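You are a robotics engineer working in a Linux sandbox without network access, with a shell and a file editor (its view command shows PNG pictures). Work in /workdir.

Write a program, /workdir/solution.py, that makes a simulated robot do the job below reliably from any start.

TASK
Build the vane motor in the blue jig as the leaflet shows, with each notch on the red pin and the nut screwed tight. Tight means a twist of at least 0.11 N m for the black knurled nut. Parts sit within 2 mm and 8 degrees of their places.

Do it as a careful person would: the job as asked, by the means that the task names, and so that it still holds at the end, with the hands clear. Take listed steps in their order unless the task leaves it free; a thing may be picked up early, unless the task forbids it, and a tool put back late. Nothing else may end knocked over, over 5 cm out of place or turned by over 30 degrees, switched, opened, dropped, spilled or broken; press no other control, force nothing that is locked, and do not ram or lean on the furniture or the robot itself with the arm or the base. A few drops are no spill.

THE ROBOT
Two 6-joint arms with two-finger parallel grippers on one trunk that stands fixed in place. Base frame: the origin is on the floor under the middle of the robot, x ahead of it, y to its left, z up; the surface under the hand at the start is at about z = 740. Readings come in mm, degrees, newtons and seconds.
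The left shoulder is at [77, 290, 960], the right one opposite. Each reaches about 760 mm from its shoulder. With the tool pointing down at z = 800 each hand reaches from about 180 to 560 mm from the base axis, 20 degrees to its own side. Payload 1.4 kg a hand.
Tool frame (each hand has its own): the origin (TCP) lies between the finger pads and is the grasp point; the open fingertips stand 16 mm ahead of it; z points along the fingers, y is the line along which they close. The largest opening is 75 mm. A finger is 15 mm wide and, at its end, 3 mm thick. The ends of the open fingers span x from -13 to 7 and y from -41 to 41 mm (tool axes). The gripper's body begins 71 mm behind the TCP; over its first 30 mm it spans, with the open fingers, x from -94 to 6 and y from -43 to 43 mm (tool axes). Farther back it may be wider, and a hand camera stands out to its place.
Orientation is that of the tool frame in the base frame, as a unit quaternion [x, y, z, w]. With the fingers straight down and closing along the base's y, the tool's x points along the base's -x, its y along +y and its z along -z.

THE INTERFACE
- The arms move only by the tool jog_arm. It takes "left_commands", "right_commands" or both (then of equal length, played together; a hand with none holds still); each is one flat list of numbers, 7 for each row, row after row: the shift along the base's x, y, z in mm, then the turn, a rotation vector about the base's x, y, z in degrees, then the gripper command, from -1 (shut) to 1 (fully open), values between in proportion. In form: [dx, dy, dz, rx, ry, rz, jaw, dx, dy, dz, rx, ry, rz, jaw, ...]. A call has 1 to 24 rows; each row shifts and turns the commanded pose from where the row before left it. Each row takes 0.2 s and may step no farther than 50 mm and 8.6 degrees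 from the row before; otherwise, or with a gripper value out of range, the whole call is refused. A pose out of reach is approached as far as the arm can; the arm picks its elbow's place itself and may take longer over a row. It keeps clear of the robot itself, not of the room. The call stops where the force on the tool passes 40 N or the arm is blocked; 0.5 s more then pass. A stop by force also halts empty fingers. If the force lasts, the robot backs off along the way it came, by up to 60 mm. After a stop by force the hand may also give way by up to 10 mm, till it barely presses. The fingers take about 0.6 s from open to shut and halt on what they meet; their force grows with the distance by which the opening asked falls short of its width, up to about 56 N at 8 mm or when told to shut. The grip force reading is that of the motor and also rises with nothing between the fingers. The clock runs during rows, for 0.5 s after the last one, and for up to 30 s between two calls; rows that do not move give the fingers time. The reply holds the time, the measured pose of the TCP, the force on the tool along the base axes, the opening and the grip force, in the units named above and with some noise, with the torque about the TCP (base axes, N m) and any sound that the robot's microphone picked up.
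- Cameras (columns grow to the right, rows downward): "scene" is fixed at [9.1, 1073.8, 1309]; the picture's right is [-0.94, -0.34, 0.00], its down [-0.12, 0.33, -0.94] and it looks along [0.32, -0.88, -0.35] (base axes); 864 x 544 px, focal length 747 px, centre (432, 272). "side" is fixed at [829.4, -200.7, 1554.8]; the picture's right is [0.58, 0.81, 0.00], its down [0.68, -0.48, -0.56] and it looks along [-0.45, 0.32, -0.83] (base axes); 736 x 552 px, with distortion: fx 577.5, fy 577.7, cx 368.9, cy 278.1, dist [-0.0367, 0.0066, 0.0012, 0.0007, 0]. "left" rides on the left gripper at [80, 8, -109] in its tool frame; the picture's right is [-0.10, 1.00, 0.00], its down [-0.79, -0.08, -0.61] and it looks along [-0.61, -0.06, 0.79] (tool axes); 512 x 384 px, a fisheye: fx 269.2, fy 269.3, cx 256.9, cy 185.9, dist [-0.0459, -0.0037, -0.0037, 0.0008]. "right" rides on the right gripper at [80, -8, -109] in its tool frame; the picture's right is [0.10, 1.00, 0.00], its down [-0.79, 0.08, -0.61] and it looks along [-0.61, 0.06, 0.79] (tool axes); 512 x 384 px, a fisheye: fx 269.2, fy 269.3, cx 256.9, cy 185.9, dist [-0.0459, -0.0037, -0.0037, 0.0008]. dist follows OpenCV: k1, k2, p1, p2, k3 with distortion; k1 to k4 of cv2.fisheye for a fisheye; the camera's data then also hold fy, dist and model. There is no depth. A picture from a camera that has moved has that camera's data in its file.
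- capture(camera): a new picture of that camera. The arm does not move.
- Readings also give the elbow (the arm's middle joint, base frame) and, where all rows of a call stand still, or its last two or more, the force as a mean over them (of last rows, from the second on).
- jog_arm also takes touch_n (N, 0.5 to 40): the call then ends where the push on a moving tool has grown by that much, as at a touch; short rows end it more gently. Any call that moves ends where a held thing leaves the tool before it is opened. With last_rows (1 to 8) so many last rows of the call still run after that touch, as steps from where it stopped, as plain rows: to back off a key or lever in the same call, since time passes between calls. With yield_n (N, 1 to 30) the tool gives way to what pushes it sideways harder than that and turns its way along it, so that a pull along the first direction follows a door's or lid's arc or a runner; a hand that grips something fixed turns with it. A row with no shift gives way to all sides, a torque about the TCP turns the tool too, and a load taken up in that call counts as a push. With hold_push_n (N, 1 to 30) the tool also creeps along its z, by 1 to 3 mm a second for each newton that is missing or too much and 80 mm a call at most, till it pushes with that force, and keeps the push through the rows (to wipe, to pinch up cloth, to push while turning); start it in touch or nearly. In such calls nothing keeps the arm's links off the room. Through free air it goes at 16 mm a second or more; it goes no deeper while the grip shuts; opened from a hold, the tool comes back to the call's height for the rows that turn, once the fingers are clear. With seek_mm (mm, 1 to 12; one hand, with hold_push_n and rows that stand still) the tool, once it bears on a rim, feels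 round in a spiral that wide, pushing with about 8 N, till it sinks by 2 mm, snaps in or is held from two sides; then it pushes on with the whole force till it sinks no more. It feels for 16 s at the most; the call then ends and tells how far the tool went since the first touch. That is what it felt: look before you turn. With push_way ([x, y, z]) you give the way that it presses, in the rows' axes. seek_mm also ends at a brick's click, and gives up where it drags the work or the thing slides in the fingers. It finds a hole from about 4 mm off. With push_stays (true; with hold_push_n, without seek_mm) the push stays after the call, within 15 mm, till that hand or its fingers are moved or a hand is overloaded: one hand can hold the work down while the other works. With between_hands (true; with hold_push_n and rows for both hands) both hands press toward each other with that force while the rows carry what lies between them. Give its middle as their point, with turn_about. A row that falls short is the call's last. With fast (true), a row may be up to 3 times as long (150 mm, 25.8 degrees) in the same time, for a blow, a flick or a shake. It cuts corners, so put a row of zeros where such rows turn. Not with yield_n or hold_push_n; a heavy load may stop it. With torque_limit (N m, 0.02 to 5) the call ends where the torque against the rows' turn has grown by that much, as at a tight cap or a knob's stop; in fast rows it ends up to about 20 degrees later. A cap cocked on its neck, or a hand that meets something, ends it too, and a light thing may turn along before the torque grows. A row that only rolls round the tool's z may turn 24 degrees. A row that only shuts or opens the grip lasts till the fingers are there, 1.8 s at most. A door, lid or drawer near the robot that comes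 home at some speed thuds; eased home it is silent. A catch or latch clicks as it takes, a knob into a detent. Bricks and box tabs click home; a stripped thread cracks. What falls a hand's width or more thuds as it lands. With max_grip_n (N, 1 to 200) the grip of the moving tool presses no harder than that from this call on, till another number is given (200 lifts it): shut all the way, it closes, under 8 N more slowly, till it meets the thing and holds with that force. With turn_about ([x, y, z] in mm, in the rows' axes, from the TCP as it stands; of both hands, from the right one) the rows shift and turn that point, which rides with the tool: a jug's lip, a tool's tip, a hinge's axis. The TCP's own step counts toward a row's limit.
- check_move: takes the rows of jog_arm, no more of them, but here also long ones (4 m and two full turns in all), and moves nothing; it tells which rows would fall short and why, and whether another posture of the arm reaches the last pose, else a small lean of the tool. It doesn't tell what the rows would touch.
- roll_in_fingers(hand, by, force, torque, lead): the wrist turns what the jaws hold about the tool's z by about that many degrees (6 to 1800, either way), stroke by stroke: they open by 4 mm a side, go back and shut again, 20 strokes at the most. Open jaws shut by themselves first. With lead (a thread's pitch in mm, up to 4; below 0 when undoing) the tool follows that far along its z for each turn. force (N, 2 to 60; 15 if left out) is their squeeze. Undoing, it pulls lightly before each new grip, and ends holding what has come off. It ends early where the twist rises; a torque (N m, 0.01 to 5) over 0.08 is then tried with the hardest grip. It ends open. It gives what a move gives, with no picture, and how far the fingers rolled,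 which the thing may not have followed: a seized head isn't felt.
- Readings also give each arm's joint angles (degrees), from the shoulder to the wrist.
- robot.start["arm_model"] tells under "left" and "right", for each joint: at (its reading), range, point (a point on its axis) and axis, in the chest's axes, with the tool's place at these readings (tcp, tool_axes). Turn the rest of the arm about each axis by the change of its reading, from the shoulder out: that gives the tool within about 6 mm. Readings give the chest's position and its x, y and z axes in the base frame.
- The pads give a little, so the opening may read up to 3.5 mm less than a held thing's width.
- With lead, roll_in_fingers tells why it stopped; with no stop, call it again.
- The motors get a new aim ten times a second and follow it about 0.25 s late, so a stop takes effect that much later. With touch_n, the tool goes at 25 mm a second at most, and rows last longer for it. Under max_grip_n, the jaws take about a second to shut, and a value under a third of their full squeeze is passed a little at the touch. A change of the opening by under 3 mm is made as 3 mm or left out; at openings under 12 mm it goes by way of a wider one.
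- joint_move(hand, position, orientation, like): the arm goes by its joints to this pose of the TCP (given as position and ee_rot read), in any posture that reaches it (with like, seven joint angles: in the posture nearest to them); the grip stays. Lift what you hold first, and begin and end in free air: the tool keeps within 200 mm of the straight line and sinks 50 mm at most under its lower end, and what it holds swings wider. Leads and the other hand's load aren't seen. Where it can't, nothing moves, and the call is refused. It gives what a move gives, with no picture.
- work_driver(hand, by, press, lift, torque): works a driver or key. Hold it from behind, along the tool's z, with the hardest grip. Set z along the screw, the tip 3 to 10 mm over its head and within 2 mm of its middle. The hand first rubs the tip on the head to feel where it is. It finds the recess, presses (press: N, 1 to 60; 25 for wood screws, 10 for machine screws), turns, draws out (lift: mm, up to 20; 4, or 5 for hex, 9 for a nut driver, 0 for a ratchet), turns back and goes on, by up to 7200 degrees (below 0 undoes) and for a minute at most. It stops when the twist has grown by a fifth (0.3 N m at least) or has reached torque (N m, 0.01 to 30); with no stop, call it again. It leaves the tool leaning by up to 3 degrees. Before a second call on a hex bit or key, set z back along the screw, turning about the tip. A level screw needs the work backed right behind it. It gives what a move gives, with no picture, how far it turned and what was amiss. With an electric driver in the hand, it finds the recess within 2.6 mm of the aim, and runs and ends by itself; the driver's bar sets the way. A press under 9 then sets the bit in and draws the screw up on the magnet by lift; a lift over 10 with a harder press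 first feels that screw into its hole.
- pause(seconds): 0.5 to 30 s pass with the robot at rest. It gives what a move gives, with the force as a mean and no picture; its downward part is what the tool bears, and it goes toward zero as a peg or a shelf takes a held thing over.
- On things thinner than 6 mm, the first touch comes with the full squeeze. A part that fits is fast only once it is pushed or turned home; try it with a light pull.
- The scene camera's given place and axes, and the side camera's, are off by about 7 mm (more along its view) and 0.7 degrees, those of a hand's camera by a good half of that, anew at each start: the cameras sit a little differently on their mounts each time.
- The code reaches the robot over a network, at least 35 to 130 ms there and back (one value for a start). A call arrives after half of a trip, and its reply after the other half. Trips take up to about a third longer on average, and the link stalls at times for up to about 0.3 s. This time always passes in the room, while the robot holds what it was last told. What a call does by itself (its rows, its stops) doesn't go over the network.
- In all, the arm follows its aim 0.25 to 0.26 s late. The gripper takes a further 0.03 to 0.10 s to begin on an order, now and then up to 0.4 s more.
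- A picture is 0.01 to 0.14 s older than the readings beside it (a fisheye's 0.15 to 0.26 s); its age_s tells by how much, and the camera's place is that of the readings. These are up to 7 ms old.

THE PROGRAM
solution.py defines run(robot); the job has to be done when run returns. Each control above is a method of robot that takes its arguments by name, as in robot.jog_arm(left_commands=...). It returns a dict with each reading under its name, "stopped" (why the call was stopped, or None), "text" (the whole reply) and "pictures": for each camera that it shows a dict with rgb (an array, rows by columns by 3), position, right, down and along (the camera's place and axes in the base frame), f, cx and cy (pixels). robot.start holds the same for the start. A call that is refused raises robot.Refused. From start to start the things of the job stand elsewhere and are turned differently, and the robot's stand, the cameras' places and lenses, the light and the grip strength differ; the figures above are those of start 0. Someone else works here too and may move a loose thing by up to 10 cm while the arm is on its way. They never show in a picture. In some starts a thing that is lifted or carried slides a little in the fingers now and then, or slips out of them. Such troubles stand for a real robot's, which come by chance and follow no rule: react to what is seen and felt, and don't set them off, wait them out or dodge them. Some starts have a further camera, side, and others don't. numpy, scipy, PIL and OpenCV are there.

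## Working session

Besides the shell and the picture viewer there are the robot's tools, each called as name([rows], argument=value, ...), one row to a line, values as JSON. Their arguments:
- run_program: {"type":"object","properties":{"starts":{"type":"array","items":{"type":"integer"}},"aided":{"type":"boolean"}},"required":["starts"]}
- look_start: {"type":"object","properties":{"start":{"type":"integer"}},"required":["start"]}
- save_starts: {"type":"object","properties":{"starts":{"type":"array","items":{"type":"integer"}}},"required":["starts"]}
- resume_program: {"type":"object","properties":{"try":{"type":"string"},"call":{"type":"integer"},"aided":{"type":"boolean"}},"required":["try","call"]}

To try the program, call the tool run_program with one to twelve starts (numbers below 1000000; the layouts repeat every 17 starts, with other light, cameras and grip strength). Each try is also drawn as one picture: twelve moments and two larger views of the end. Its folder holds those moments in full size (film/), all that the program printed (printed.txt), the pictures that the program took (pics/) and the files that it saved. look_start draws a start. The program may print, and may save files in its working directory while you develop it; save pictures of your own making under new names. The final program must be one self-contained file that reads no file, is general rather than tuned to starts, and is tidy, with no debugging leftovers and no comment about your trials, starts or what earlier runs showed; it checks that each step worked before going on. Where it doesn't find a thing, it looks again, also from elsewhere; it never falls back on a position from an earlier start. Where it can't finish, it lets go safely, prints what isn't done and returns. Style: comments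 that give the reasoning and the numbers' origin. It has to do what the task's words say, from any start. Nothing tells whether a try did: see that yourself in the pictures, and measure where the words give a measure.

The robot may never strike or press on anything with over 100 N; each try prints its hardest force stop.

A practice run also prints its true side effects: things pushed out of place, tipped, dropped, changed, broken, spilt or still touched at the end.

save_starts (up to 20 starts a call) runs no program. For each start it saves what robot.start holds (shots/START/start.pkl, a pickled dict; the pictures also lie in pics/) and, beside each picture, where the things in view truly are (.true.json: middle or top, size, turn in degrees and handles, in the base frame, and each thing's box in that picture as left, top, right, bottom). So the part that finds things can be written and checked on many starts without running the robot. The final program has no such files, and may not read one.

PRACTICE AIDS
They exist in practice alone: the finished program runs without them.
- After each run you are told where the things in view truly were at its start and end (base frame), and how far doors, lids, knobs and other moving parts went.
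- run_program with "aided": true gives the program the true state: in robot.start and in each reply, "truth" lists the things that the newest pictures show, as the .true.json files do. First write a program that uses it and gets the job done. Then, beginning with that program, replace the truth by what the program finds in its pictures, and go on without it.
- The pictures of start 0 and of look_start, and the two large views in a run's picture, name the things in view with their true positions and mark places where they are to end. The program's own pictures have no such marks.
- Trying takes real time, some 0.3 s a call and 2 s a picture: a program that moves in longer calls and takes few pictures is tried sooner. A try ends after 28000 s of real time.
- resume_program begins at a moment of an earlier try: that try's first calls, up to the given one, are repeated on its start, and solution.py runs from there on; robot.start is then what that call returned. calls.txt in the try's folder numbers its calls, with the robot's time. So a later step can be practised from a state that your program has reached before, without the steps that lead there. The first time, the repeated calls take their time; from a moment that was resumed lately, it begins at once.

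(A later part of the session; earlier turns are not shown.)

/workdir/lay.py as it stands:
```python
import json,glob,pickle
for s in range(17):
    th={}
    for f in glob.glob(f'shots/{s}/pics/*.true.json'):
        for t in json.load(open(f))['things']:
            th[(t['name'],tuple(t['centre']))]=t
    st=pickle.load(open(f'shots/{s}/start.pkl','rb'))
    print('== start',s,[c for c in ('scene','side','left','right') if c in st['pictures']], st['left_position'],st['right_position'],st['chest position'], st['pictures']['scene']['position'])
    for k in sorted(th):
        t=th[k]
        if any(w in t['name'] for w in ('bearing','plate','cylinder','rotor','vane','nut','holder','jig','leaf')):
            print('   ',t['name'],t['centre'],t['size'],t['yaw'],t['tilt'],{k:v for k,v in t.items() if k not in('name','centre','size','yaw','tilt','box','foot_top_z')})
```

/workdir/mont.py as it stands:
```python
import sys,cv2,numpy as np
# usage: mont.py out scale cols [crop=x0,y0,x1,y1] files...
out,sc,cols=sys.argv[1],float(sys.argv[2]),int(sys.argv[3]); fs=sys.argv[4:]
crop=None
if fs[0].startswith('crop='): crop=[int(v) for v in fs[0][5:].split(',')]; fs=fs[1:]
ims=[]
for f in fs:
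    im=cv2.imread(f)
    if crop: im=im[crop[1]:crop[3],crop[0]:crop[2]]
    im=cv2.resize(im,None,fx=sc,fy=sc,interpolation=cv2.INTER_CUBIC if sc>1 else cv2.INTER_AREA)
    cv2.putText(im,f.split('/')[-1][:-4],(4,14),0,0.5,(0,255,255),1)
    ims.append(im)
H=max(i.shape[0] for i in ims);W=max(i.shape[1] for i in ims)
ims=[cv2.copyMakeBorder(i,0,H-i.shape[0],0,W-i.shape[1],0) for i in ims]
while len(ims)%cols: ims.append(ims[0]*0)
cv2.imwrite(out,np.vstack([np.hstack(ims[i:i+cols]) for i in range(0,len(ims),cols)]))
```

View /workdir/pics/a.png

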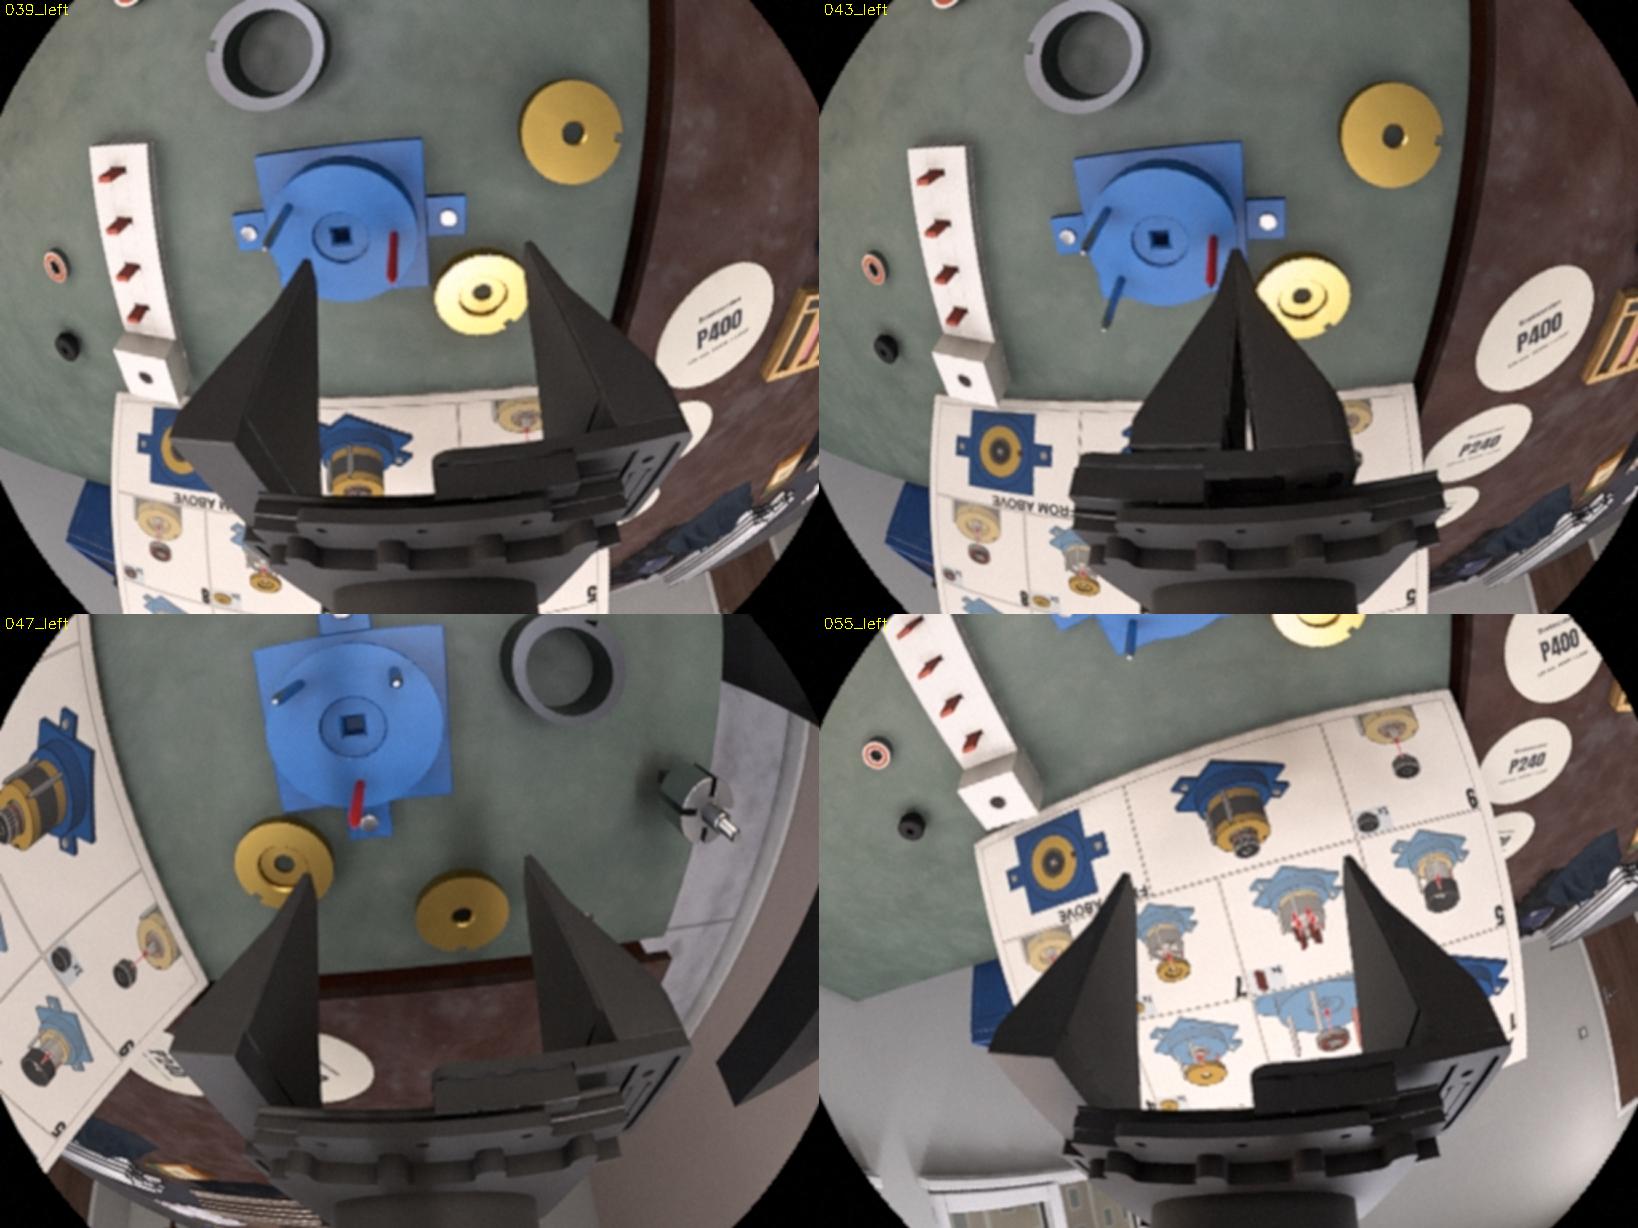

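View /workdir/runs/002_start0/film.png

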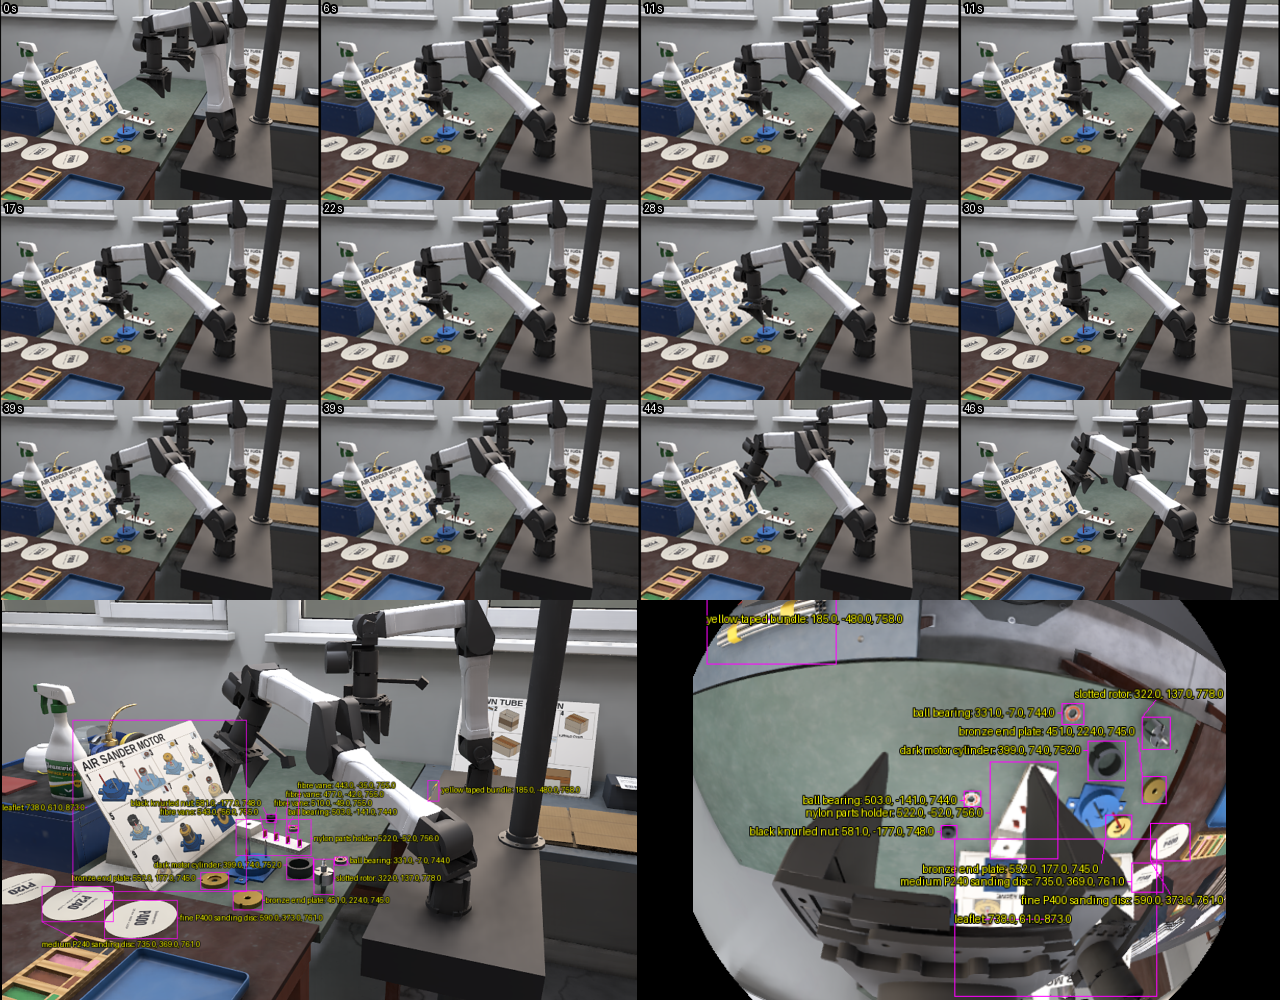

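```bash
cd /workdir; mkdir -p dev; cat > dev/kin.py <<'E'
import numpy as np
from scipy.spatial.transform import Rotation as Rot
USED=[0,1,3,4,5,6]
def rot(v): return Rot.from_rotvec(v).as_matrix()
def rotvec(R): return Rot.from_matrix(R).as_rotvec()
class Kin:
    def __init__(s,start,hand):
        m=start['arm_model'][hand]
        c=np.array([0,0,960.])
        s.at=np.radians(np.array(m['at'])[USED]); s.range=np.radians(np.array(m['range'])[USED])
        s.pt=np.array(m['point'])[USED]+c; ax=np.array(m['axis'])[USED]; s.ax=ax/np.linalg.norm(ax,axis=1)[:,None]
        s.tcp=np.array(m['tcp'])+c; s.R=Rot.from_matrix(np.array(m['tool_axes']).T).as_matrix()
    def chain(s,q):
        R=np.eye(3);t=np.zeros(3);P=[];A=[]
        for i in range(6):
            P.append(R@s.pt[i]+t);A.append(R@s.ax[i])
            Ri=rot(s.ax[i]*(q[i]-s.at[i])); t=R@(s.pt[i]-Ri@s.pt[i])+t; R=R@Ri
        return R@s.tcp+t,R@s.R,np.array(P),np.array(A)
    def fk(s,q): return s.chain(q)[:2]
    def jac(s,q):
        p,R,P,A=s.chain(q); return np.vstack([np.cross(A,p-P).T,A.T])
    def ik(s,p,R,q):
        q=np.array(q,float);W=np.array([1,1,1,200,200,200.])
        for it in range(60):
            pp,RR,P,A=s.chain(q); e=np.r_[p-pp,rotvec(R@RR.T)]*W
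            if np.linalg.norm(e)<1e-3: break
            J=np.vstack([np.cross(A,pp-P).T,A.T])*W[:,None]
            d=np.linalg.solve(J.T@J+np.eye(6)*min(100,np.linalg.norm(e)*5),J.T@e)
            q=np.clip(q+d*min(1,0.3/np.abs(d).max()),s.range[:,0],s.range[:,1])
        return q,np.linalg.norm(e)
def down(yaw): return rot([0,0,np.radians(yaw)])@np.diag([-1.,1,-1])
E
cat > dev/t1.py <<'E'
import pickle,sys; sys.path.insert(0,'dev')
from kin import *
L=pickle.load(open('runs/002_start0/log.pkl','rb'))
K=Kin(L[0][1],'left')
for tag,r in L[::4]:
    if 'left_position' not in r: continue
    q=np.radians(np.array(r['left_joint angles'])[USED]); p,R=K.fk(q)
    print(np.round(p-r['left_position'],2),np.round(np.degrees(rotvec(R@Rot.from_quat(r['left_ee_rot']).as_matrix().T)),2))
print([k for k in L[4][1]])
q0=K.at.copy(); q0[:]=np.radians([0,0,90,90,90,0]); p,R,P,A=K.chain(q0); print(np.round(P,2),np.round(A,4),p,np.round(R,4))
for z in (750,800,850,900):
  for yaw in (0,-30,90):
    q=K.at
    for x in range(300,700,2):
        q1,e=K.ik(np.array([x,300,z]),down(yaw),q)
        if e>0.1: break
        q=q1
    print(z,yaw,x-60,np.round(np.degrees(q)))
for h in ('left','right'):
  for tag,r in L:
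    if h in r.get('pictures',{}):
        c=r['pictures'][h]; 
        if h+'_position' in r:
            R=Rot.from_quat(r[h+'_ee_rot']).as_matrix()
            print(h,R.T@(c['position']-r[h+'_position']), np.round(R.T@np.array([c['right'],c['down'],c['along']]).T,4).T.tolist())
E
python3 dev/t1.py
```

```text
[0.21 0.08 0.01] [0.08 0.09 0.02]
[-0.05  0.32 -0.15] [-0.   -0.04  0.1 ]
[0.22 0.18 0.2 ] [ 0.   -0.05  0.1 ]
[0.2  0.09 0.27] [-0.03 -0.02  0.1 ]
[ 0.14 -0.48  0.43] [-0.13 -0.15  0.  ]
[ 0.13 -0.53  0.02] [-0.13 -0.15  0.  ]
[-0.    0.16 -0.12] [-0.06  0.16  0.  ]
[ 0.4  -0.06 -0.04] [-0.04 -0.06  0.  ]
['stopped', 'text', 'taken', 'truth', 'pictures']
[[  60.    300.    919.1 ]
 [  79.97  299.94  960.  ]
 [  80.    299.95 1224.04]
 [ 325.01  300.   1283.98]
 [ 364.49  299.98 1210.04]
 [ 324.97  300.   1174.68]] [[ 0.e+00  0.e+00 -1.e+00]
 [-0.e+00  1.e+00  0.e+00]
 [-0.e+00  1.e+00  0.e+00]
 [-0.e+00  1.e+00  0.e+00]
 [ 1.e+00  1.e-04 -1.e-04]
 [ 1.e-04 -0.e+00  1.e+00]] [ 280.99836469  299.97320568 1043.73341883] [[-1.e+00 -0.e+00 -1.e-04]
 [-0.e+00  1.e+00  0.e+00]
 [ 1.e-04  0.e+00 -1.e+00]]
750 0 492 [-0. 83. 22. 75. 90. -0.]
750 -30 498 [  2.  84.  20.  76.  90. -28.]
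750 90 534 [-5. 82. 23. 75. 90. 85.]
800 0 488 [-0. 81. 14. 85. 90. -0.]
800 -30 492 [  2.  77.  22.  81.  90. -28.]
800 90 530 [-5. 80. 16. 84. 90. 85.]
850 0 476 [-0. 71. 22. 86. 90. -0.]
850 -30 482 [  2.  72.  21.  87.  90. -28.]
850 90 518 [-5. 71. 23. 86. 90. 85.]
900 0 454 [-0. 60. 33. 87. 90. -0.]
900 -30 460 [  3.  60.  32.  88.  90. -27.]
900 90 496 [-5. 60. 33. 87. 90. 85.]
left [  79.6298473     7.20560683 -108.93166045] [[-0.097, 0.9953, -0.0032], [-0.7873, -0.0787, -0.6115], [-0.6088, -0.0568, 0.7913]]
right [  80.21431557   -7.78054378 -109.94551703] [[0.0986, 0.9951, -0.003], [-0.7859, 0.076, -0.6136], [-0.6105, 0.0629, 0.7896]]
```

```bash
cd /workdir; cat > dev/exp1.py <<'E'
import pickle,time
LOG=[]
def run(robot):
    st=robot.start; h='left'; K=Kin(st,h)
    S=dict(p=np.array(st[h+'_position']),R=Rot.from_quat(st[h+'_ee_rot']).as_matrix(),q=K.at.copy())
    S['p'],S['R']=K.fk(K.at)
    def send(poses,tag,**k):
        rows=[]
        for p,R in poses:
            rows+=list(p-S['p'])+list(np.degrees(rotvec(R@S['R'].T)))+[1]
            S['p'],S['R']=p,R
        r=robot.jog_arm(left_commands=[float(v) for v in rows],**k)
        S['q'],e=K.ik(S['p'],S['R'],S['q'])
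        LOG.append((tag,S['q'].copy(),S['p'].copy(),S['R'].copy(),r)); return r
    def goto(p,R,n,tag='goto'):
        p0,R0=S['p'],S['R']; w=rotvec(R@R0.T)
        return send([(p0+(p-p0)*t,rot(w*t)@R0) for t in np.arange(1,n+1)/n],tag)
    goto(np.array([430,160,860.]),down(-20),10)
    for j in range(6):
        q0=S['q'].copy(); d=np.radians(0.15 if j<3 else 0.25)
        k=0
        for s in [1]*12+[-1]*18+[1]*6:
            k+=s; q=q0.copy(); q[j]+=k*d
            send([K.fk(q)],('j',j,k))
    # cartesian descent in small steps
    for i in range(12): goto(S['p']+[0,0,-1],S['R'],1,'down')
    for i in range(12): goto(S['p']+[0,0,1],S['R'],1,'up')
    # decaying dither
    for amp in (8,8):
      for d in ([6,0,0],[0,6,0],[-6,0,0],[0,-6,0],[0,0,-6],[0,0,6]):
        goto(S['p']+d,S['R'],1,'pre')
        q0=S['q'].copy()
        send([K.fk(q0+np.radians(1.5)*np.array([1,1,1,1,1,1])*(-1)**(i//2)*(1-(i//2)/7)) for i in range(14)]+[K.fk(q0)],'dither')
    r=robot.joint_move(hand='left',position=[400,160,880],orientation=[0,1,0,0]); print(r['text'])
    pickle.dump((st,LOG),open('log.pkl','wb'))
E
cat dev/kin.py dev/exp1.py > solution.py
```

```text
(no output)
```

run_program(starts=[0,5])

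```text
start 0: the program crashed; ended at 192 s after 243 calls; force stops 0; side effects: none; picture: runs/003_start0/film.png
truly, at the start (base frame, mm): ball bearing middle [503.0, -141.0, 744.0], turned -51.0 degrees; bronze end plate middle [451.0, 224.0, 745.0], turned -91.0 degrees; ball bearing middle [331.0, -7.0, 744.0], turned 112.0 degrees; bronze end plate middle [552.0, 177.0, 745.0], turned -141.0 degrees; dark motor cylinder middle [399.0, 74.0, 752.0], turned 69.0 degrees; slotted rotor middle [322.0, 137.0, 778.0], turned -178.0 degrees; fibre vane middle [543.0, -56.0, 755.0], turned -102.0 degrees; fibre vane middle [510.0, -49.0, 755.0], turned -102.0 degrees; fibre vane middle [477.0, -42.0, 755.0], turned -102.0 degrees; fibre vane middle [443.0, -35.0, 755.0], turned -102.0 degrees; black knurled nut middle [581.0, -177.0, 748.0], turned 7.0 degrees; nylon parts holder middle [522.0, -52.0, 756.0], turned 78.0 degrees; yellow-taped bundle middle [185.0, -480.0, 758.0], turned -179.0 degrees; fine P400 sanding disc middle [590.0, 373.0, 761.0], turned 115.0 degrees; red-taped bundle middle [115.0, -480.0, 758.0], turned -180.0 degrees
truly, at the end (base frame, mm): ball bearing middle [503.0, -141.0, 744.0], turned -51.0 degrees; bronze end plate middle [451.0, 224.0, 745.0], turned -91.0 degrees; ball bearing middle [331.0, -7.0, 744.0], turned 112.0 degrees; bronze end plate middle [552.0, 177.0, 745.0], turned -141.0 degrees; dark motor cylinder middle [399.0, 74.0, 752.0], turned 69.0 degrees; slotted rotor middle [322.0, 137.0, 778.0], turned -178.0 degrees; fibre vane middle [543.0, -56.0, 755.0], turned -102.0 degrees; fibre vane middle [510.0, -49.0, 755.0], turned -102.0 degrees; fibre vane middle [477.0, -42.0, 755.0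], turned -102.0 degrees; fibre vane middle [443.0, -35.0, 755.0], turned -102.0 degrees; black knurled nut middle [581.0, -177.0, 748.0], turned 7.0 degrees; nylon parts holder middle [522.0, -52.0, 756.0], turned 78.0 degrees; fine P400 sanding disc middle [590.0, 373.0, 761.0], turned 115.0 degrees; leaflet middle [738.0, 61.0, 873.0], turned -90.0 degrees; medium P240 sanding disc middle [735.0, 369.0, 761.0], turned 95.0 degrees; yellow-taped bundle middle [185.0, -480.0, 758.0], turned -179.0 degrees
Traceback (most recent call last):
  File "solution.py", line 64, in run
    send([K.fk(q0+np.radians(1.5)*np.array([1,1,1,1,1,1])*(-1)**(i//2)*(1-(i//2)/7)) for i in range(14)]+[K.fk(q0)],'dither')
    ~~~~^^^^^^^^^^^^^^^^^^^^^^^^^^^^^^^^^^^^^^^^^^^^^^^^^^^^^^^^^^^^^^^^^^^^^^^^^^^^^^^^^^^^^^^^^^^^^^^^^^^^^^^^^^^^^^^^^^^^^
  File "solution.py", line 43, in send
    r=robot.jog_arm(left_commands=[float(v) for v in rows],**k)
Refused: row 3 steps farther than a row can; nothing moved

start 5: the program crashed; ended at 193 s after 243 calls; force stops 0; side effects: none; picture: runs/003_start5/film.png
truly, at the start (base frame, mm): ball bearing middle [287.0, -116.0, 744.0], turned -13.0 degrees; bronze end plate middle [238.0, 113.0, 745.0], turned -105.0 degrees; ball bearing middle [279.0, -53.0, 744.0], turned 36.0 degrees; bronze end plate middle [324.0, 98.0, 745.0], turned 91.0 degrees; dark motor cylinder middle [466.0, 198.0, 752.0], turned 36.0 degrees; slotted rotor middle [460.0, -118.0, 778.0], turned -125.0 degrees; fibre vane middle [454.0, -11.0, 755.0], turned -76.0 degrees; fibre vane middle [421.0, -20.0, 755.0], turned -76.0 degrees; fibre vane middle [389.0, -28.0, 755.0], turned -76.0 degrees; fibre vane middle [356.0, -36.0, 755.0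], turned -76.0 degrees; black knurled nut middle [421.0, -213.0, 748.0], turned -34.0 degrees; nylon parts holder middle [433.0, -17.0, 756.0], turned 104.0 degrees; fine P400 sanding disc middle [490.0, 373.0, 761.0], turned 115.0 degrees; leaflet middle [651.0, -18.0, 873.0], turned -89.0 degrees
truly, at the end (base frame, mm): ball bearing middle [287.0, -116.0, 744.0], turned -13.0 degrees; bronze end plate middle [238.0, 113.0, 745.0], turned -105.0 degrees; ball bearing middle [279.0, -53.0, 744.0], turned 36.0 degrees; bronze end plate middle [324.0, 98.0, 745.0], turned 91.0 degrees; dark motor cylinder middle [466.0, 198.0, 752.0], turned 36.0 degrees; slotted rotor middle [460.0, -118.0, 778.0], turned -125.0 degrees; fibre vane middle [454.0, -11.0, 755.0], turned -76.0 degrees; fibre vane middle [421.0, -20.0, 755.0], turned -76.0 degrees; fibre vane middle [389.0, -28.0, 755.0], turned -76.0 degrees; fibre vane middle [356.0, -36.0, 755.0], turned -76.0 degrees; black knurled nut middle [421.0, -213.0, 748.0], turned -34.0 degrees; nylon parts holder middle [433.0, -17.0, 756.0], turned 104.0 degrees; fine P400 sanding disc middle [490.0, 373.0, 761.0], turned 115.0 degrees; leaflet middle [651.0, -18.0, 873.0], turned -89.0 degrees; medium P240 sanding disc middle [635.0, 369.0, 761.0], turned 95.0 degrees; wooden bar holder middle [503.0, 572.0, 768.0], turned -90.0 degrees
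Traceback (most recent call last):
  File "solution.py", line 64, in run
    send([K.fk(q0+np.radians(1.5)*np.array([1,1,1,1,1,1])*(-1)**(i//2)*(1-(i//2)/7)) for i in range(14)]+[K.fk(q0)],'dither')
    ~~~~^^^^^^^^^^^^^^^^^^^^^^^^^^^^^^^^^^^^^^^^^^^^^^^^^^^^^^^^^^^^^^^^^^^^^^^^^^^^^^^^^^^^^^^^^^^^^^^^^^^^^^^^^^^^^^^^^^^^^
  File "solution.py", line 43, in send
    r=robot.jog_arm(left_commands=[float(v) for v in rows],**k)
Refused: row 3 steps farther than a row can; nothing moved
```

```bash
cd /workdir; cat > dev/exp1.py <<'E'
import pickle,time,traceback
LOG=[]
def run(robot):
    try: run1(robot)
    except Exception: traceback.print_exc()
    pickle.dump((robot.start,LOG),open('log.pkl','wb'))
def run1(robot):
    st=robot.start; h='left'; K=Kin(st,h)
    S=dict(q=K.at.copy())
    S['p'],S['R']=K.fk(K.at)
    def send(poses,tag,jaw=1,**k):
        rows=[]
        for p,R in poses:
            rows+=list(p-S['p'])+list(np.degrees(rotvec(R@S['R'].T)))+[jaw]
            S['p'],S['R']=p,R
        r=robot.jog_arm(left_commands=[float(v) for v in rows],**k)
        S['q'],e=K.ik(S['p'],S['R'],S['q'])
        LOG.append((tag,S['q'].copy(),S['p'].copy(),S['R'].copy(),r)); return r
    def goto(p,R,n=None,tag='goto',jaw=1):
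        p0,R0=S['p'],S['R']; w=rotvec(R@R0.T)
        if n is None: n=int(max(np.linalg.norm(p-p0)/25,np.degrees(np.linalg.norm(w))/8))+1
        return send([(p0+(p-p0)*t,rot(w*t)@R0) for t in np.arange(1,n+1)/n],tag,jaw)
    def cap(c='left'): LOG.append(('cap',None,None,None,robot.capture(camera=c)))
    goto(np.array([430,160,870.]),down(-20),10)
    for j in range(6):
        q0=S['q'].copy(); d=np.radians(0.15 if j<3 else 0.25)
        k=0
        for s in [1]*10+[-1]*16+[1]*6:
            k+=s; q=q0.copy(); q[j]+=k*d
            send([K.fk(q)],('j',j,k))
    for i in range(12): goto(S['p']+[0,0,-1],S['R'],1,'down')
    for i in range(12): goto(S['p']+[0,0,1],S['R'],1,'up')
    for amp in (1.0,):
      for d in ([6,0,0],[0,6,0],[-6,0,0],[0,-6,0],[0,0,-6],[0,0,6]):
        goto(S['p']+d,S['R'],1,'pre')
        q0=S['q'].copy()
        send([K.fk(q0+np.radians(amp)*np.array([1,1,1,1,1,1])*(-1)**(i//2)*(1-(i//2)/7)) for i in range(14)]+[K.fk(q0)],'dither')
    rng=np.random.default_rng(0)
    for i in range(40):
        for t in range(100):
            p=np.array([rng.uniform(300,480),rng.uniform(-20,260),rng.uniform(850,900)]); R=rot(np.r_[rng.normal(0,0.12,2),0])@down(rng.uniform(-110,80))
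            q,e=K.ik(p,R,S['q'])
            if e<0.01 and q[2]>0.5 and (np.abs(q-K.range.T)>0.08).all() and abs(q[5]-S['q'][5])<2.5: break
        goto(p,R); goto(p,R,1); cap()
    r=robot.joint_move(hand='left',position=[400,160,880],orientation=[0,1,0,0]); print(r['text'])
E
cat dev/kin.py dev/exp1.py > solution.py
```

```text
(no output)
```

run_program(starts=[0,5], aided=true)

```text
start 0: the program ran to its end; ended at 329 s after 350 calls; force stops 0; side effects: none; picture: runs/004_start0/film.png
truly, at the start (base frame, mm): ball bearing middle [503.0, -141.0, 744.0], turned -51.0 degrees; bronze end plate middle [451.0, 224.0, 745.0], turned -91.0 degrees; ball bearing middle [331.0, -7.0, 744.0], turned 112.0 degrees; bronze end plate middle [552.0, 177.0, 745.0], turned -141.0 degrees; dark motor cylinder middle [399.0, 74.0, 752.0], turned 69.0 degrees; slotted rotor middle [322.0, 137.0, 778.0], turned -178.0 degrees; fibre vane middle [543.0, -56.0, 755.0], turned -102.0 degrees; fibre vane middle [510.0, -49.0, 755.0], turned -102.0 degrees; fibre vane middle [477.0, -42.0, 755.0], turned -102.0 degrees; fibre vane middle [443.0, -35.0, 755.0], turned -102.0 degrees; black knurled nut middle [581.0, -177.0, 748.0], turned 7.0 degrees; nylon parts holder middle [522.0, -52.0, 756.0], turned 78.0 degrees; yellow-taped bundle middle [185.0, -480.0, 758.0], turned -179.0 degrees; fine P400 sanding disc middle [590.0, 373.0, 761.0], turned 115.0 degrees; red-taped bundle middle [115.0, -480.0, 758.0], turned -180.0 degrees
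truly, at the end (base frame, mm): ball bearing middle [503.0, -141.0, 744.0], turned -51.0 degrees; bronze end plate middle [451.0, 224.0, 745.0], turned -91.0 degrees; ball bearing middle [331.0, -7.0, 744.0], turned 112.0 degrees; bronze end plate middle [552.0, 177.0, 745.0], turned -141.0 degrees; dark motor cylinder middle [399.0, 74.0, 752.0], turned 69.0 degrees; slotted rotor middle [322.0, 137.0, 778.0], turned -178.0 degrees; fibre vane middle [543.0, -56.0, 755.0], turned -102.0 degrees; fibre vane middle [510.0, -49.0, 755.0], turned -102.0 degrees; fibre vane middle [477.0, -42.0, 755.0], turned -102.0 degrees; fibre vane middle [443.0, -35.0, 755.0], turned -102.0 degrees; black knurled nut middle [581.0, -177.0, 748.0], turned 7.0 degrees; nylon parts holder middle [522.0, -52.0, 756.0], turned 78.0 degrees; fine P400 sanding disc middle [590.0, 373.0, 761.0], turned 115.0 degrees; leaflet middle [738.0, 61.0, 873.0], turned -90.0 degrees; medium P240 sanding disc middle [735.0, 369.0, 761.0], turned 95.0 degrees; yellow-taped bundle middle [185.0, -480.0, 758.0], turned -179.0 degrees
clock: 328.6
left_position: [401.3, 159.6, 877.4]
left_ee_rot: [-0.004, 1.0, 0.001, -0.003]
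left_ft_force: [6.3, -1.1, 0.5]
left_ft_torque: [0.01, 0.02, 0.05]
left_grip_width: 75.0
left_finger_force: 0.1
left_joint angles: [20.0, 33.8, 0.0, 84.1, 62.4, 89.9, 20.4]
left_elbow: [217.1, 243.0, 1179.1]
right_position: [286.6, -169.0, 1008.6]
right_ee_rot: [-0.003, 1.0, 0.005, 0.001]
right_ft_force: [-1.7, -0.4, -1.4]
right_ft_torque: [-0.01, 0.0, 0.02]
right_grip_width: 75.0
right_finger_force: 0.1
right_joint angles: [25.6, 6.1, 0.0, 91.6, 81.9, 89.5, 25.3]
right_elbow: [103.0, -278.8, 1222.0]
chest position: [-0.1, -0.1, 960.1]
chest axes: [[1.0, 0.0, 0.0], [0.0, 1.0, 0.0], [0.0, 0.0, 1.0]]

start 5: the program ran to its end; ended at 330 s after 350 calls; force stops 0; side effects: none; picture: runs/004_start5/film.png
truly, at the start (base frame, mm): ball bearing middle [287.0, -116.0, 744.0], turned -13.0 degrees; bronze end plate middle [238.0, 113.0, 745.0], turned -105.0 degrees; ball bearing middle [279.0, -53.0, 744.0], turned 36.0 degrees; bronze end plate middle [324.0, 98.0, 745.0], turned 91.0 degrees; dark motor cylinder middle [466.0, 198.0, 752.0], turned 36.0 degrees; slotted rotor middle [460.0, -118.0, 778.0], turned -125.0 degrees; fibre vane middle [454.0, -11.0, 755.0], turned -76.0 degrees; fibre vane middle [421.0, -20.0, 755.0], turned -76.0 degrees; fibre vane middle [389.0, -28.0, 755.0], turned -76.0 degrees; fibre vane middle [356.0, -36.0, 755.0], turned -76.0 degrees; black knurled nut middle [421.0, -213.0, 748.0], turned -34.0 degrees; nylon parts holder middle [433.0, -17.0, 756.0], turned 104.0 degrees; fine P400 sanding disc middle [490.0, 373.0, 761.0], turned 115.0 degrees; leaflet middle [651.0, -18.0, 873.0], turned -89.0 degrees
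truly, at the end (base frame, mm): ball bearing middle [287.0, -116.0, 744.0], turned -13.0 degrees; bronze end plate middle [238.0, 113.0, 745.0], turned -105.0 degrees; ball bearing middle [279.0, -53.0, 744.0], turned 36.0 degrees; bronze end plate middle [324.0, 98.0, 745.0], turned 91.0 degrees; dark motor cylinder middle [466.0, 198.0, 752.0], turned 36.0 degrees; slotted rotor middle [460.0, -118.0, 778.0], turned -125.0 degrees; fibre vane middle [454.0, -11.0, 755.0], turned -76.0 degrees; fibre vane middle [421.0, -20.0, 755.0], turned -76.0 degrees; fibre vane middle [389.0, -28.0, 755.0], turned -76.0 degrees; fibre vane middle [356.0, -36.0, 755.0], turned -76.0 degrees; black knurled nut middle [421.0, -213.0, 748.0], turned -34.0 degrees; nylon parts holder middle [433.0, -17.0, 756.0], turned 104.0 degrees; fine P400 sanding disc middle [490.0, 373.0, 761.0], turned 115.0 degrees; leaflet middle [651.0, -18.0, 873.0], turned -89.0 degrees; medium P240 sanding disc middle [635.0, 369.0, 761.0], turned 95.0 degrees; blue tray middle [320.0, 572.0, 771.0], turned -90.0 degrees
clock: 329.8
left_position: [401.4, 157.3, 877.2]
left_ee_rot: [-0.001, 1.0, -0.001, 0.002]
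left_ft_force: [1.9, -1.0, 0.7]
left_ft_torque: [-0.06, -0.04, 0.01]
left_grip_width: 74.9
left_finger_force: 0.1
left_joint angles: [20.3, 33.4, 0.0, 84.7, 61.7, 90.0, 20.4]
left_elbow: [215.0, 243.1, 1180.2]
right_position: [308.6, -128.2, 984.2]
right_ee_rot: [-0.003, 1.0, -0.002, 0.004]
right_ft_force: [-0.3, -0.1, -0.1]
right_ft_torque: [0.03, 0.02, -0.01]
right_grip_width: 74.9
right_finger_force: 0.1
right_joint angles: [30.6, 14.6, 0.0, 87.0, 78.1, 90.4, 30.4]
right_elbow: [135.0, -255.9, 1214.9]
chest position: [-0.0, -0.1, 960.1]
chest axes: [[1.0, 0.0, 0.0], [0.0, 1.0, 0.0], [0.0, 0.0, 1.0]]
```

```bash
cd /workdir; cat > dev/t2.py <<'E'
import pickle,sys; sys.path.insert(0,'dev')
from kin import *
np.set_printoptions(linewidth=200,suppress=True)
for run in sys.argv[1:]:
  st,L=pickle.load(open(run+'/log.pkl','rb'))
  K=Kin(st,'left')
  for j in range(6):
    print('J',j,' '.join('%d:%.2f'%(t[2],np.array(r['left_joint angles'])[USED][j]-np.degrees(q[j])) for t,q,p,R,r in L if t[0]=='j' and t[1]==j))
  for t,q,p,R,r in L:
    if t in('down','up','pre','dither'): print(t,np.round(np.array(r['left_joint angles'])[USED]-np.degrees(q),1),np.round(r['left_position']-p,1))
E
python3 dev/t2.py runs/004_start0;python3 dev/t2.py runs/004_start5 | head -6
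```

```text
J 0 1:0.20 2:0.15 3:-0.00 4:-0.05 5:-0.10 6:-0.05 7:-0.10 8:-0.25 9:-0.20 10:-0.05 9:0.10 8:0.15 7:0.10 6:0.25 5:0.40 4:0.35 3:0.30 2:0.35 1:0.40 0:0.25 -1:0.40 -2:0.25 -3:0.30 -4:0.35 -5:0.30 -6:0.25 -5:0.10 -4:-0.05 -3:-0.00 -2:-0.15 -1:-0.20 0:-0.35
J 1 1:-0.69 2:-0.74 3:-0.79 4:-0.94 5:-1.09 6:-1.24 7:-0.99 8:-1.14 9:-1.29 10:-0.74 9:-0.59 8:-0.44 7:-0.29 6:-0.14 5:0.01 4:0.16 3:0.31 2:0.46 1:0.51 0:0.66 -1:0.81 -2:0.96 -3:0.81 -4:0.96 -5:1.11 -6:1.16 -5:1.01 -4:0.86 -3:0.81 -2:0.66 -1:0.41 0:0.36
J 2 1:0.06 2:-0.09 3:-0.04 4:0.01 5:0.26 6:0.61 7:0.46 8:0.31 9:0.16 10:0.01 9:0.16 8:0.21 7:0.36 6:0.41 5:0.26 4:0.41 3:0.16 2:0.21 1:0.36 0:0.51 -1:0.06 -2:-0.09 -3:0.06 -4:0.21 -5:0.36 -6:0.51 -5:0.36 -4:0.21 -3:0.06 -2:-0.09 -1:-0.14 0:0.21
J 3 1:-0.42 2:-0.57 3:-0.82 4:-0.77 5:-1.02 6:-0.37 7:-0.72 8:-0.77 9:-0.92 10:-0.27 9:-0.12 8:-0.07 7:-0.02 6:0.33 5:-0.22 4:0.13 3:0.18 2:0.23 1:0.18 0:0.43 -1:0.28 -2:0.23 -3:0.58 -4:0.73 -5:0.18 -6:0.03 -5:-0.22 -4:-0.47 -3:-0.22 -2:-0.47 -1:-0.32 0:-0.67
J 4 1:-0.25 2:-0.40 3:-0.35 4:-0.60 5:-0.25 6:-0.40 7:-0.65 8:-0.60 9:-0.55 10:-0.50 9:-0.35 8:-0.10 7:-0.05 6:0.20 5:0.35 4:0.30 3:0.55 2:0.00 1:0.35 0:0.60 -1:0.05 -2:0.40 -3:0.55 -4:0.10 -5:0.45 -6:0.70 -5:0.45 -4:0.20 -3:0.15 -2:-0.10 -1:-0.35 0:-0.60
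J 5 1:-0.20 2:-0.25 3:-0.50 4:-0.45 5:-0.50 6:-0.55 7:-0.50 8:-0.45 9:-0.50 10:-0.55 9:-0.10 8:0.15 7:0.20 6:0.55 5:0.30 4:0.45 3:0.50 2:0.35 1:0.50 0:0.55 -1:0.30 -2:0.55 -3:0.80 -4:0.45 -5:0.50 -6:0.55 -5:0.30 -4:0.15 -3:-0.10 -2:-0.15 -1:-0.40 0:-0.45
down [ 0.   0.   0.3  0.  -0.2 -0.4] [-1.2  0.1 -0.8]
down [ 0.  -0.   0.1  0.1 -0.2 -0.4] [-1.3 -0.1  0.1]
down [ 0.  -0.1 -0.   0.2 -0.2 -0.4] [-0.8 -0.2  0.8]
down [ 0.  -0.1  0.   0.2 -0.2 -0.4] [-0.8 -0.5  0.8]
down [ 0.  -0.1 -0.   0.2 -0.2 -0.4] [-1.2 -0.3  1. ]
down [ 0.1 -0.3 -0.1  0.1 -0.2 -0.3] [-0.1 -1.3  1.7]
down [ 0.1 -0.2  0.1  0.  -0.2 -0.2] [-0.5 -1.1  1.4]
down [ 0.1 -0.3 -0.   0.1 -0.2 -0.2] [-0.5 -1.1  2. ]
down [ 0.1 -0.3  0.   0.1 -0.2 -0.2] [-0.7 -1.1  2.4]
down [ 0.  -0.4 -0.   0.2 -0.2 -0.3] [-0.3 -0.6  2.6]
down [ 0.1 -0.4  0.2 -0.  -0.2 -0.2] [-0.3 -1.2  2.3]
down [ 0.  -0.5  0.   0.1 -0.2 -0.3] [ 0.1 -0.9  3. ]
up [ 0.  -0.4  0.2 -0.1 -0.2 -0.2] [-0.2 -1.1  2. ]
up [ 0.  -0.4  0.3 -0.3 -0.2 -0.2] [-0.1 -0.9  1.1]
up [-0.1 -0.3  0.4 -0.4 -0.2 -0.3] [0.1 0.2 0.2]
up [ 0.  -0.3  0.6 -0.6 -0.2 -0.3] [-0.2 -0.5 -0.6]
up [ 0.  -0.2  0.7 -0.6 -0.2 -0.2] [-0.7 -0.5 -1.6]
up [ 0.  -0.2  0.8 -0.7 -0.2 -0.3] [-1.1 -0.2 -2.2]
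up [ 0.  -0.1  0.9 -0.7 -0.2 -0.3] [-1.7  0.1 -2.8]
up [ 0.  -0.   0.7 -0.7 -0.2 -0.3] [-1.  -0.4 -2.8]
up [ 0.  -0.1  0.9 -0.8 -0.2 -0.3] [-1.3 -0.2 -3.6]
up [ 0.  -0.   1.  -0.8 -0.2 -0.3] [-1.9  0.1 -4.1]
up [ 0.   0.   1.2 -1.  -0.2 -0.3] [-1.8  0.1 -5.2]
up [ 0.   0.1  0.9 -0.8 -0.2 -0.3] [-1.5 -0.1 -4.3]
pre [ 0.1 -0.8  0.5 -0.6 -0.2 -0.1] [ 0.9 -1.8  3.4]
dither [-0.1 -0.   0.5 -0.2 -0.1 -0.3] [-1.4  0.8 -2. ]
pre [ 0.3  0.5  0.2 -0.1  0.   0.3] [-2.3 -1.8 -4.2]
dither [ 0.  -0.1  0.7 -0.2 -0.1 -0.1] [-2.5  0.3 -1.7]
pre [-0.   1.1 -0.4  0.4 -0.1 -0.3] [-1.1  0.5 -5.4]
dither [ 0.1  0.3  0.3 -0.1  0.  -0. ] [-1.4  0.3 -2.4]
pre [-0.3 -0.2  0.6 -0.3  0.  -0.2] [-0.5  2.4 -0.7]
dither [ 0.   0.2 -0.3 -0.2 -0.1 -0. ] [ 1.5 -0.8  0. ]
pre [ 0.  -0.2 -0.3  0.1  0.   0.1] [ 1.  -0.9  2.1]
dither [ 0.2 -0.1  0.2  0.   0.   0.1] [-1.7 -1.6 -0.7]
pre [ 0.2  0.3  0.2 -0.2  0.   0.1] [-1.5 -1.5 -2.7]
dither [ 0.1  0.1  0.2  0.  -0.1 -0.2] [-1.4 -1.  -0.7]
J 0 1:0.00 2:-0.05 3:0.00 4:-0.05 5:-0.20 6:-0.15 7:-0.20 8:-0.25 9:-0.30 10:-0.35 9:-0.20 8:-0.05 7:-0.10 6:-0.05 5:0.10 4:0.15 3:0.20 2:0.15 1:0.20 0:0.25 -1:0.30 -2:0.35 -3:0.20 -4:0.15 -5:0.10 -6:0.25 -5:0.10 -4:-0.05 -3:-0.10 -2:-0.05 -1:-0.30 0:-0.35
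J 1 1:-0.48 2:-0.63 3:-0.68 4:-0.83 5:-0.88 6:-0.53 7:-0.68 8:-0.73 9:-0.88 10:-0.73 9:-0.48 8:-0.33 7:-0.18 6:-0.03 5:0.12 4:0.27 3:0.42 2:0.57 1:0.72 0:0.87 -1:0.92 -2:1.07 -3:1.22 -4:1.37 -5:0.62 -6:0.77 -5:0.62 -4:0.37 -3:0.22 -2:0.07 -1:-0.08 0:-0.23
J 2 1:0.25 2:0.20 3:0.15 4:-0.00 5:-0.05 6:0.20 7:0.05 8:-0.10 9:-0.25 10:-0.00 9:0.15 8:0.30 7:0.35 6:0.50 5:0.55 4:-0.00 3:0.05 2:0.20 1:0.35 0:0.50 -1:0.65 -2:0.50 -3:0.65 -4:0.40 -5:0.55 -6:0.70 -5:0.55 -4:0.40 -3:0.25 -2:0.10 -1:0.15 0:0.10
J 3 1:-0.21 2:0.04 3:-0.31 4:-0.36 5:-0.51 6:-0.66 7:-0.61 8:-0.56 9:-0.51 10:-0.56 9:-0.11 8:0.14 7:0.09 6:0.14 5:-0.11 4:0.14 3:0.29 2:0.04 1:0.39 0:0.24 -1:0.49 -2:0.44 -3:0.39 -4:0.34 -5:0.49 -6:0.44 -5:0.09 -4:-0.16 -3:0.09 -2:-0.16 -1:-0.11 0:-0.36
J 4 1:-0.25 2:-0.40 3:-0.25 4:-0.50 5:-0.75 6:-0.30 7:-0.55 8:-0.20 9:-0.45 10:-0.70 9:-0.45 8:-0.20 7:-0.05 6:0.10 5:0.45 4:0.30 3:0.55 2:0.50 1:0.55 0:0.50 -1:0.55 -2:0.50 -3:0.55 -4:0.60 -5:0.55 -6:0.50 -5:0.25 -4:0.10 -3:-0.05 -2:-0.30 -1:-0.45 0:-0.50
J 5 1:-0.30 2:-0.35 3:-0.50 4:-0.45 5:-0.70 6:-0.95 7:-0.30 8:-0.45 9:-0.40 10:-0.25 9:0.00 8:0.05 7:0.20 6:0.15 5:0.40 4:0.35 3:0.40 2:0.25 1:0.30 0:0.45 -1:0.50 -2:0.45 -3:0.00 -4:0.25 -5:0.50 -6:0.35 -5:0.10 -4:-0.15 -3:-0.40 -2:-0.45 -1:-0.70 0:-0.75
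```

```bash
cd /workdir
ls runs/004_start0/pics/*left.png | tail -40 | xargs python3 mont.py pics/a.png 0.5 8
```

```text
(no output)
```

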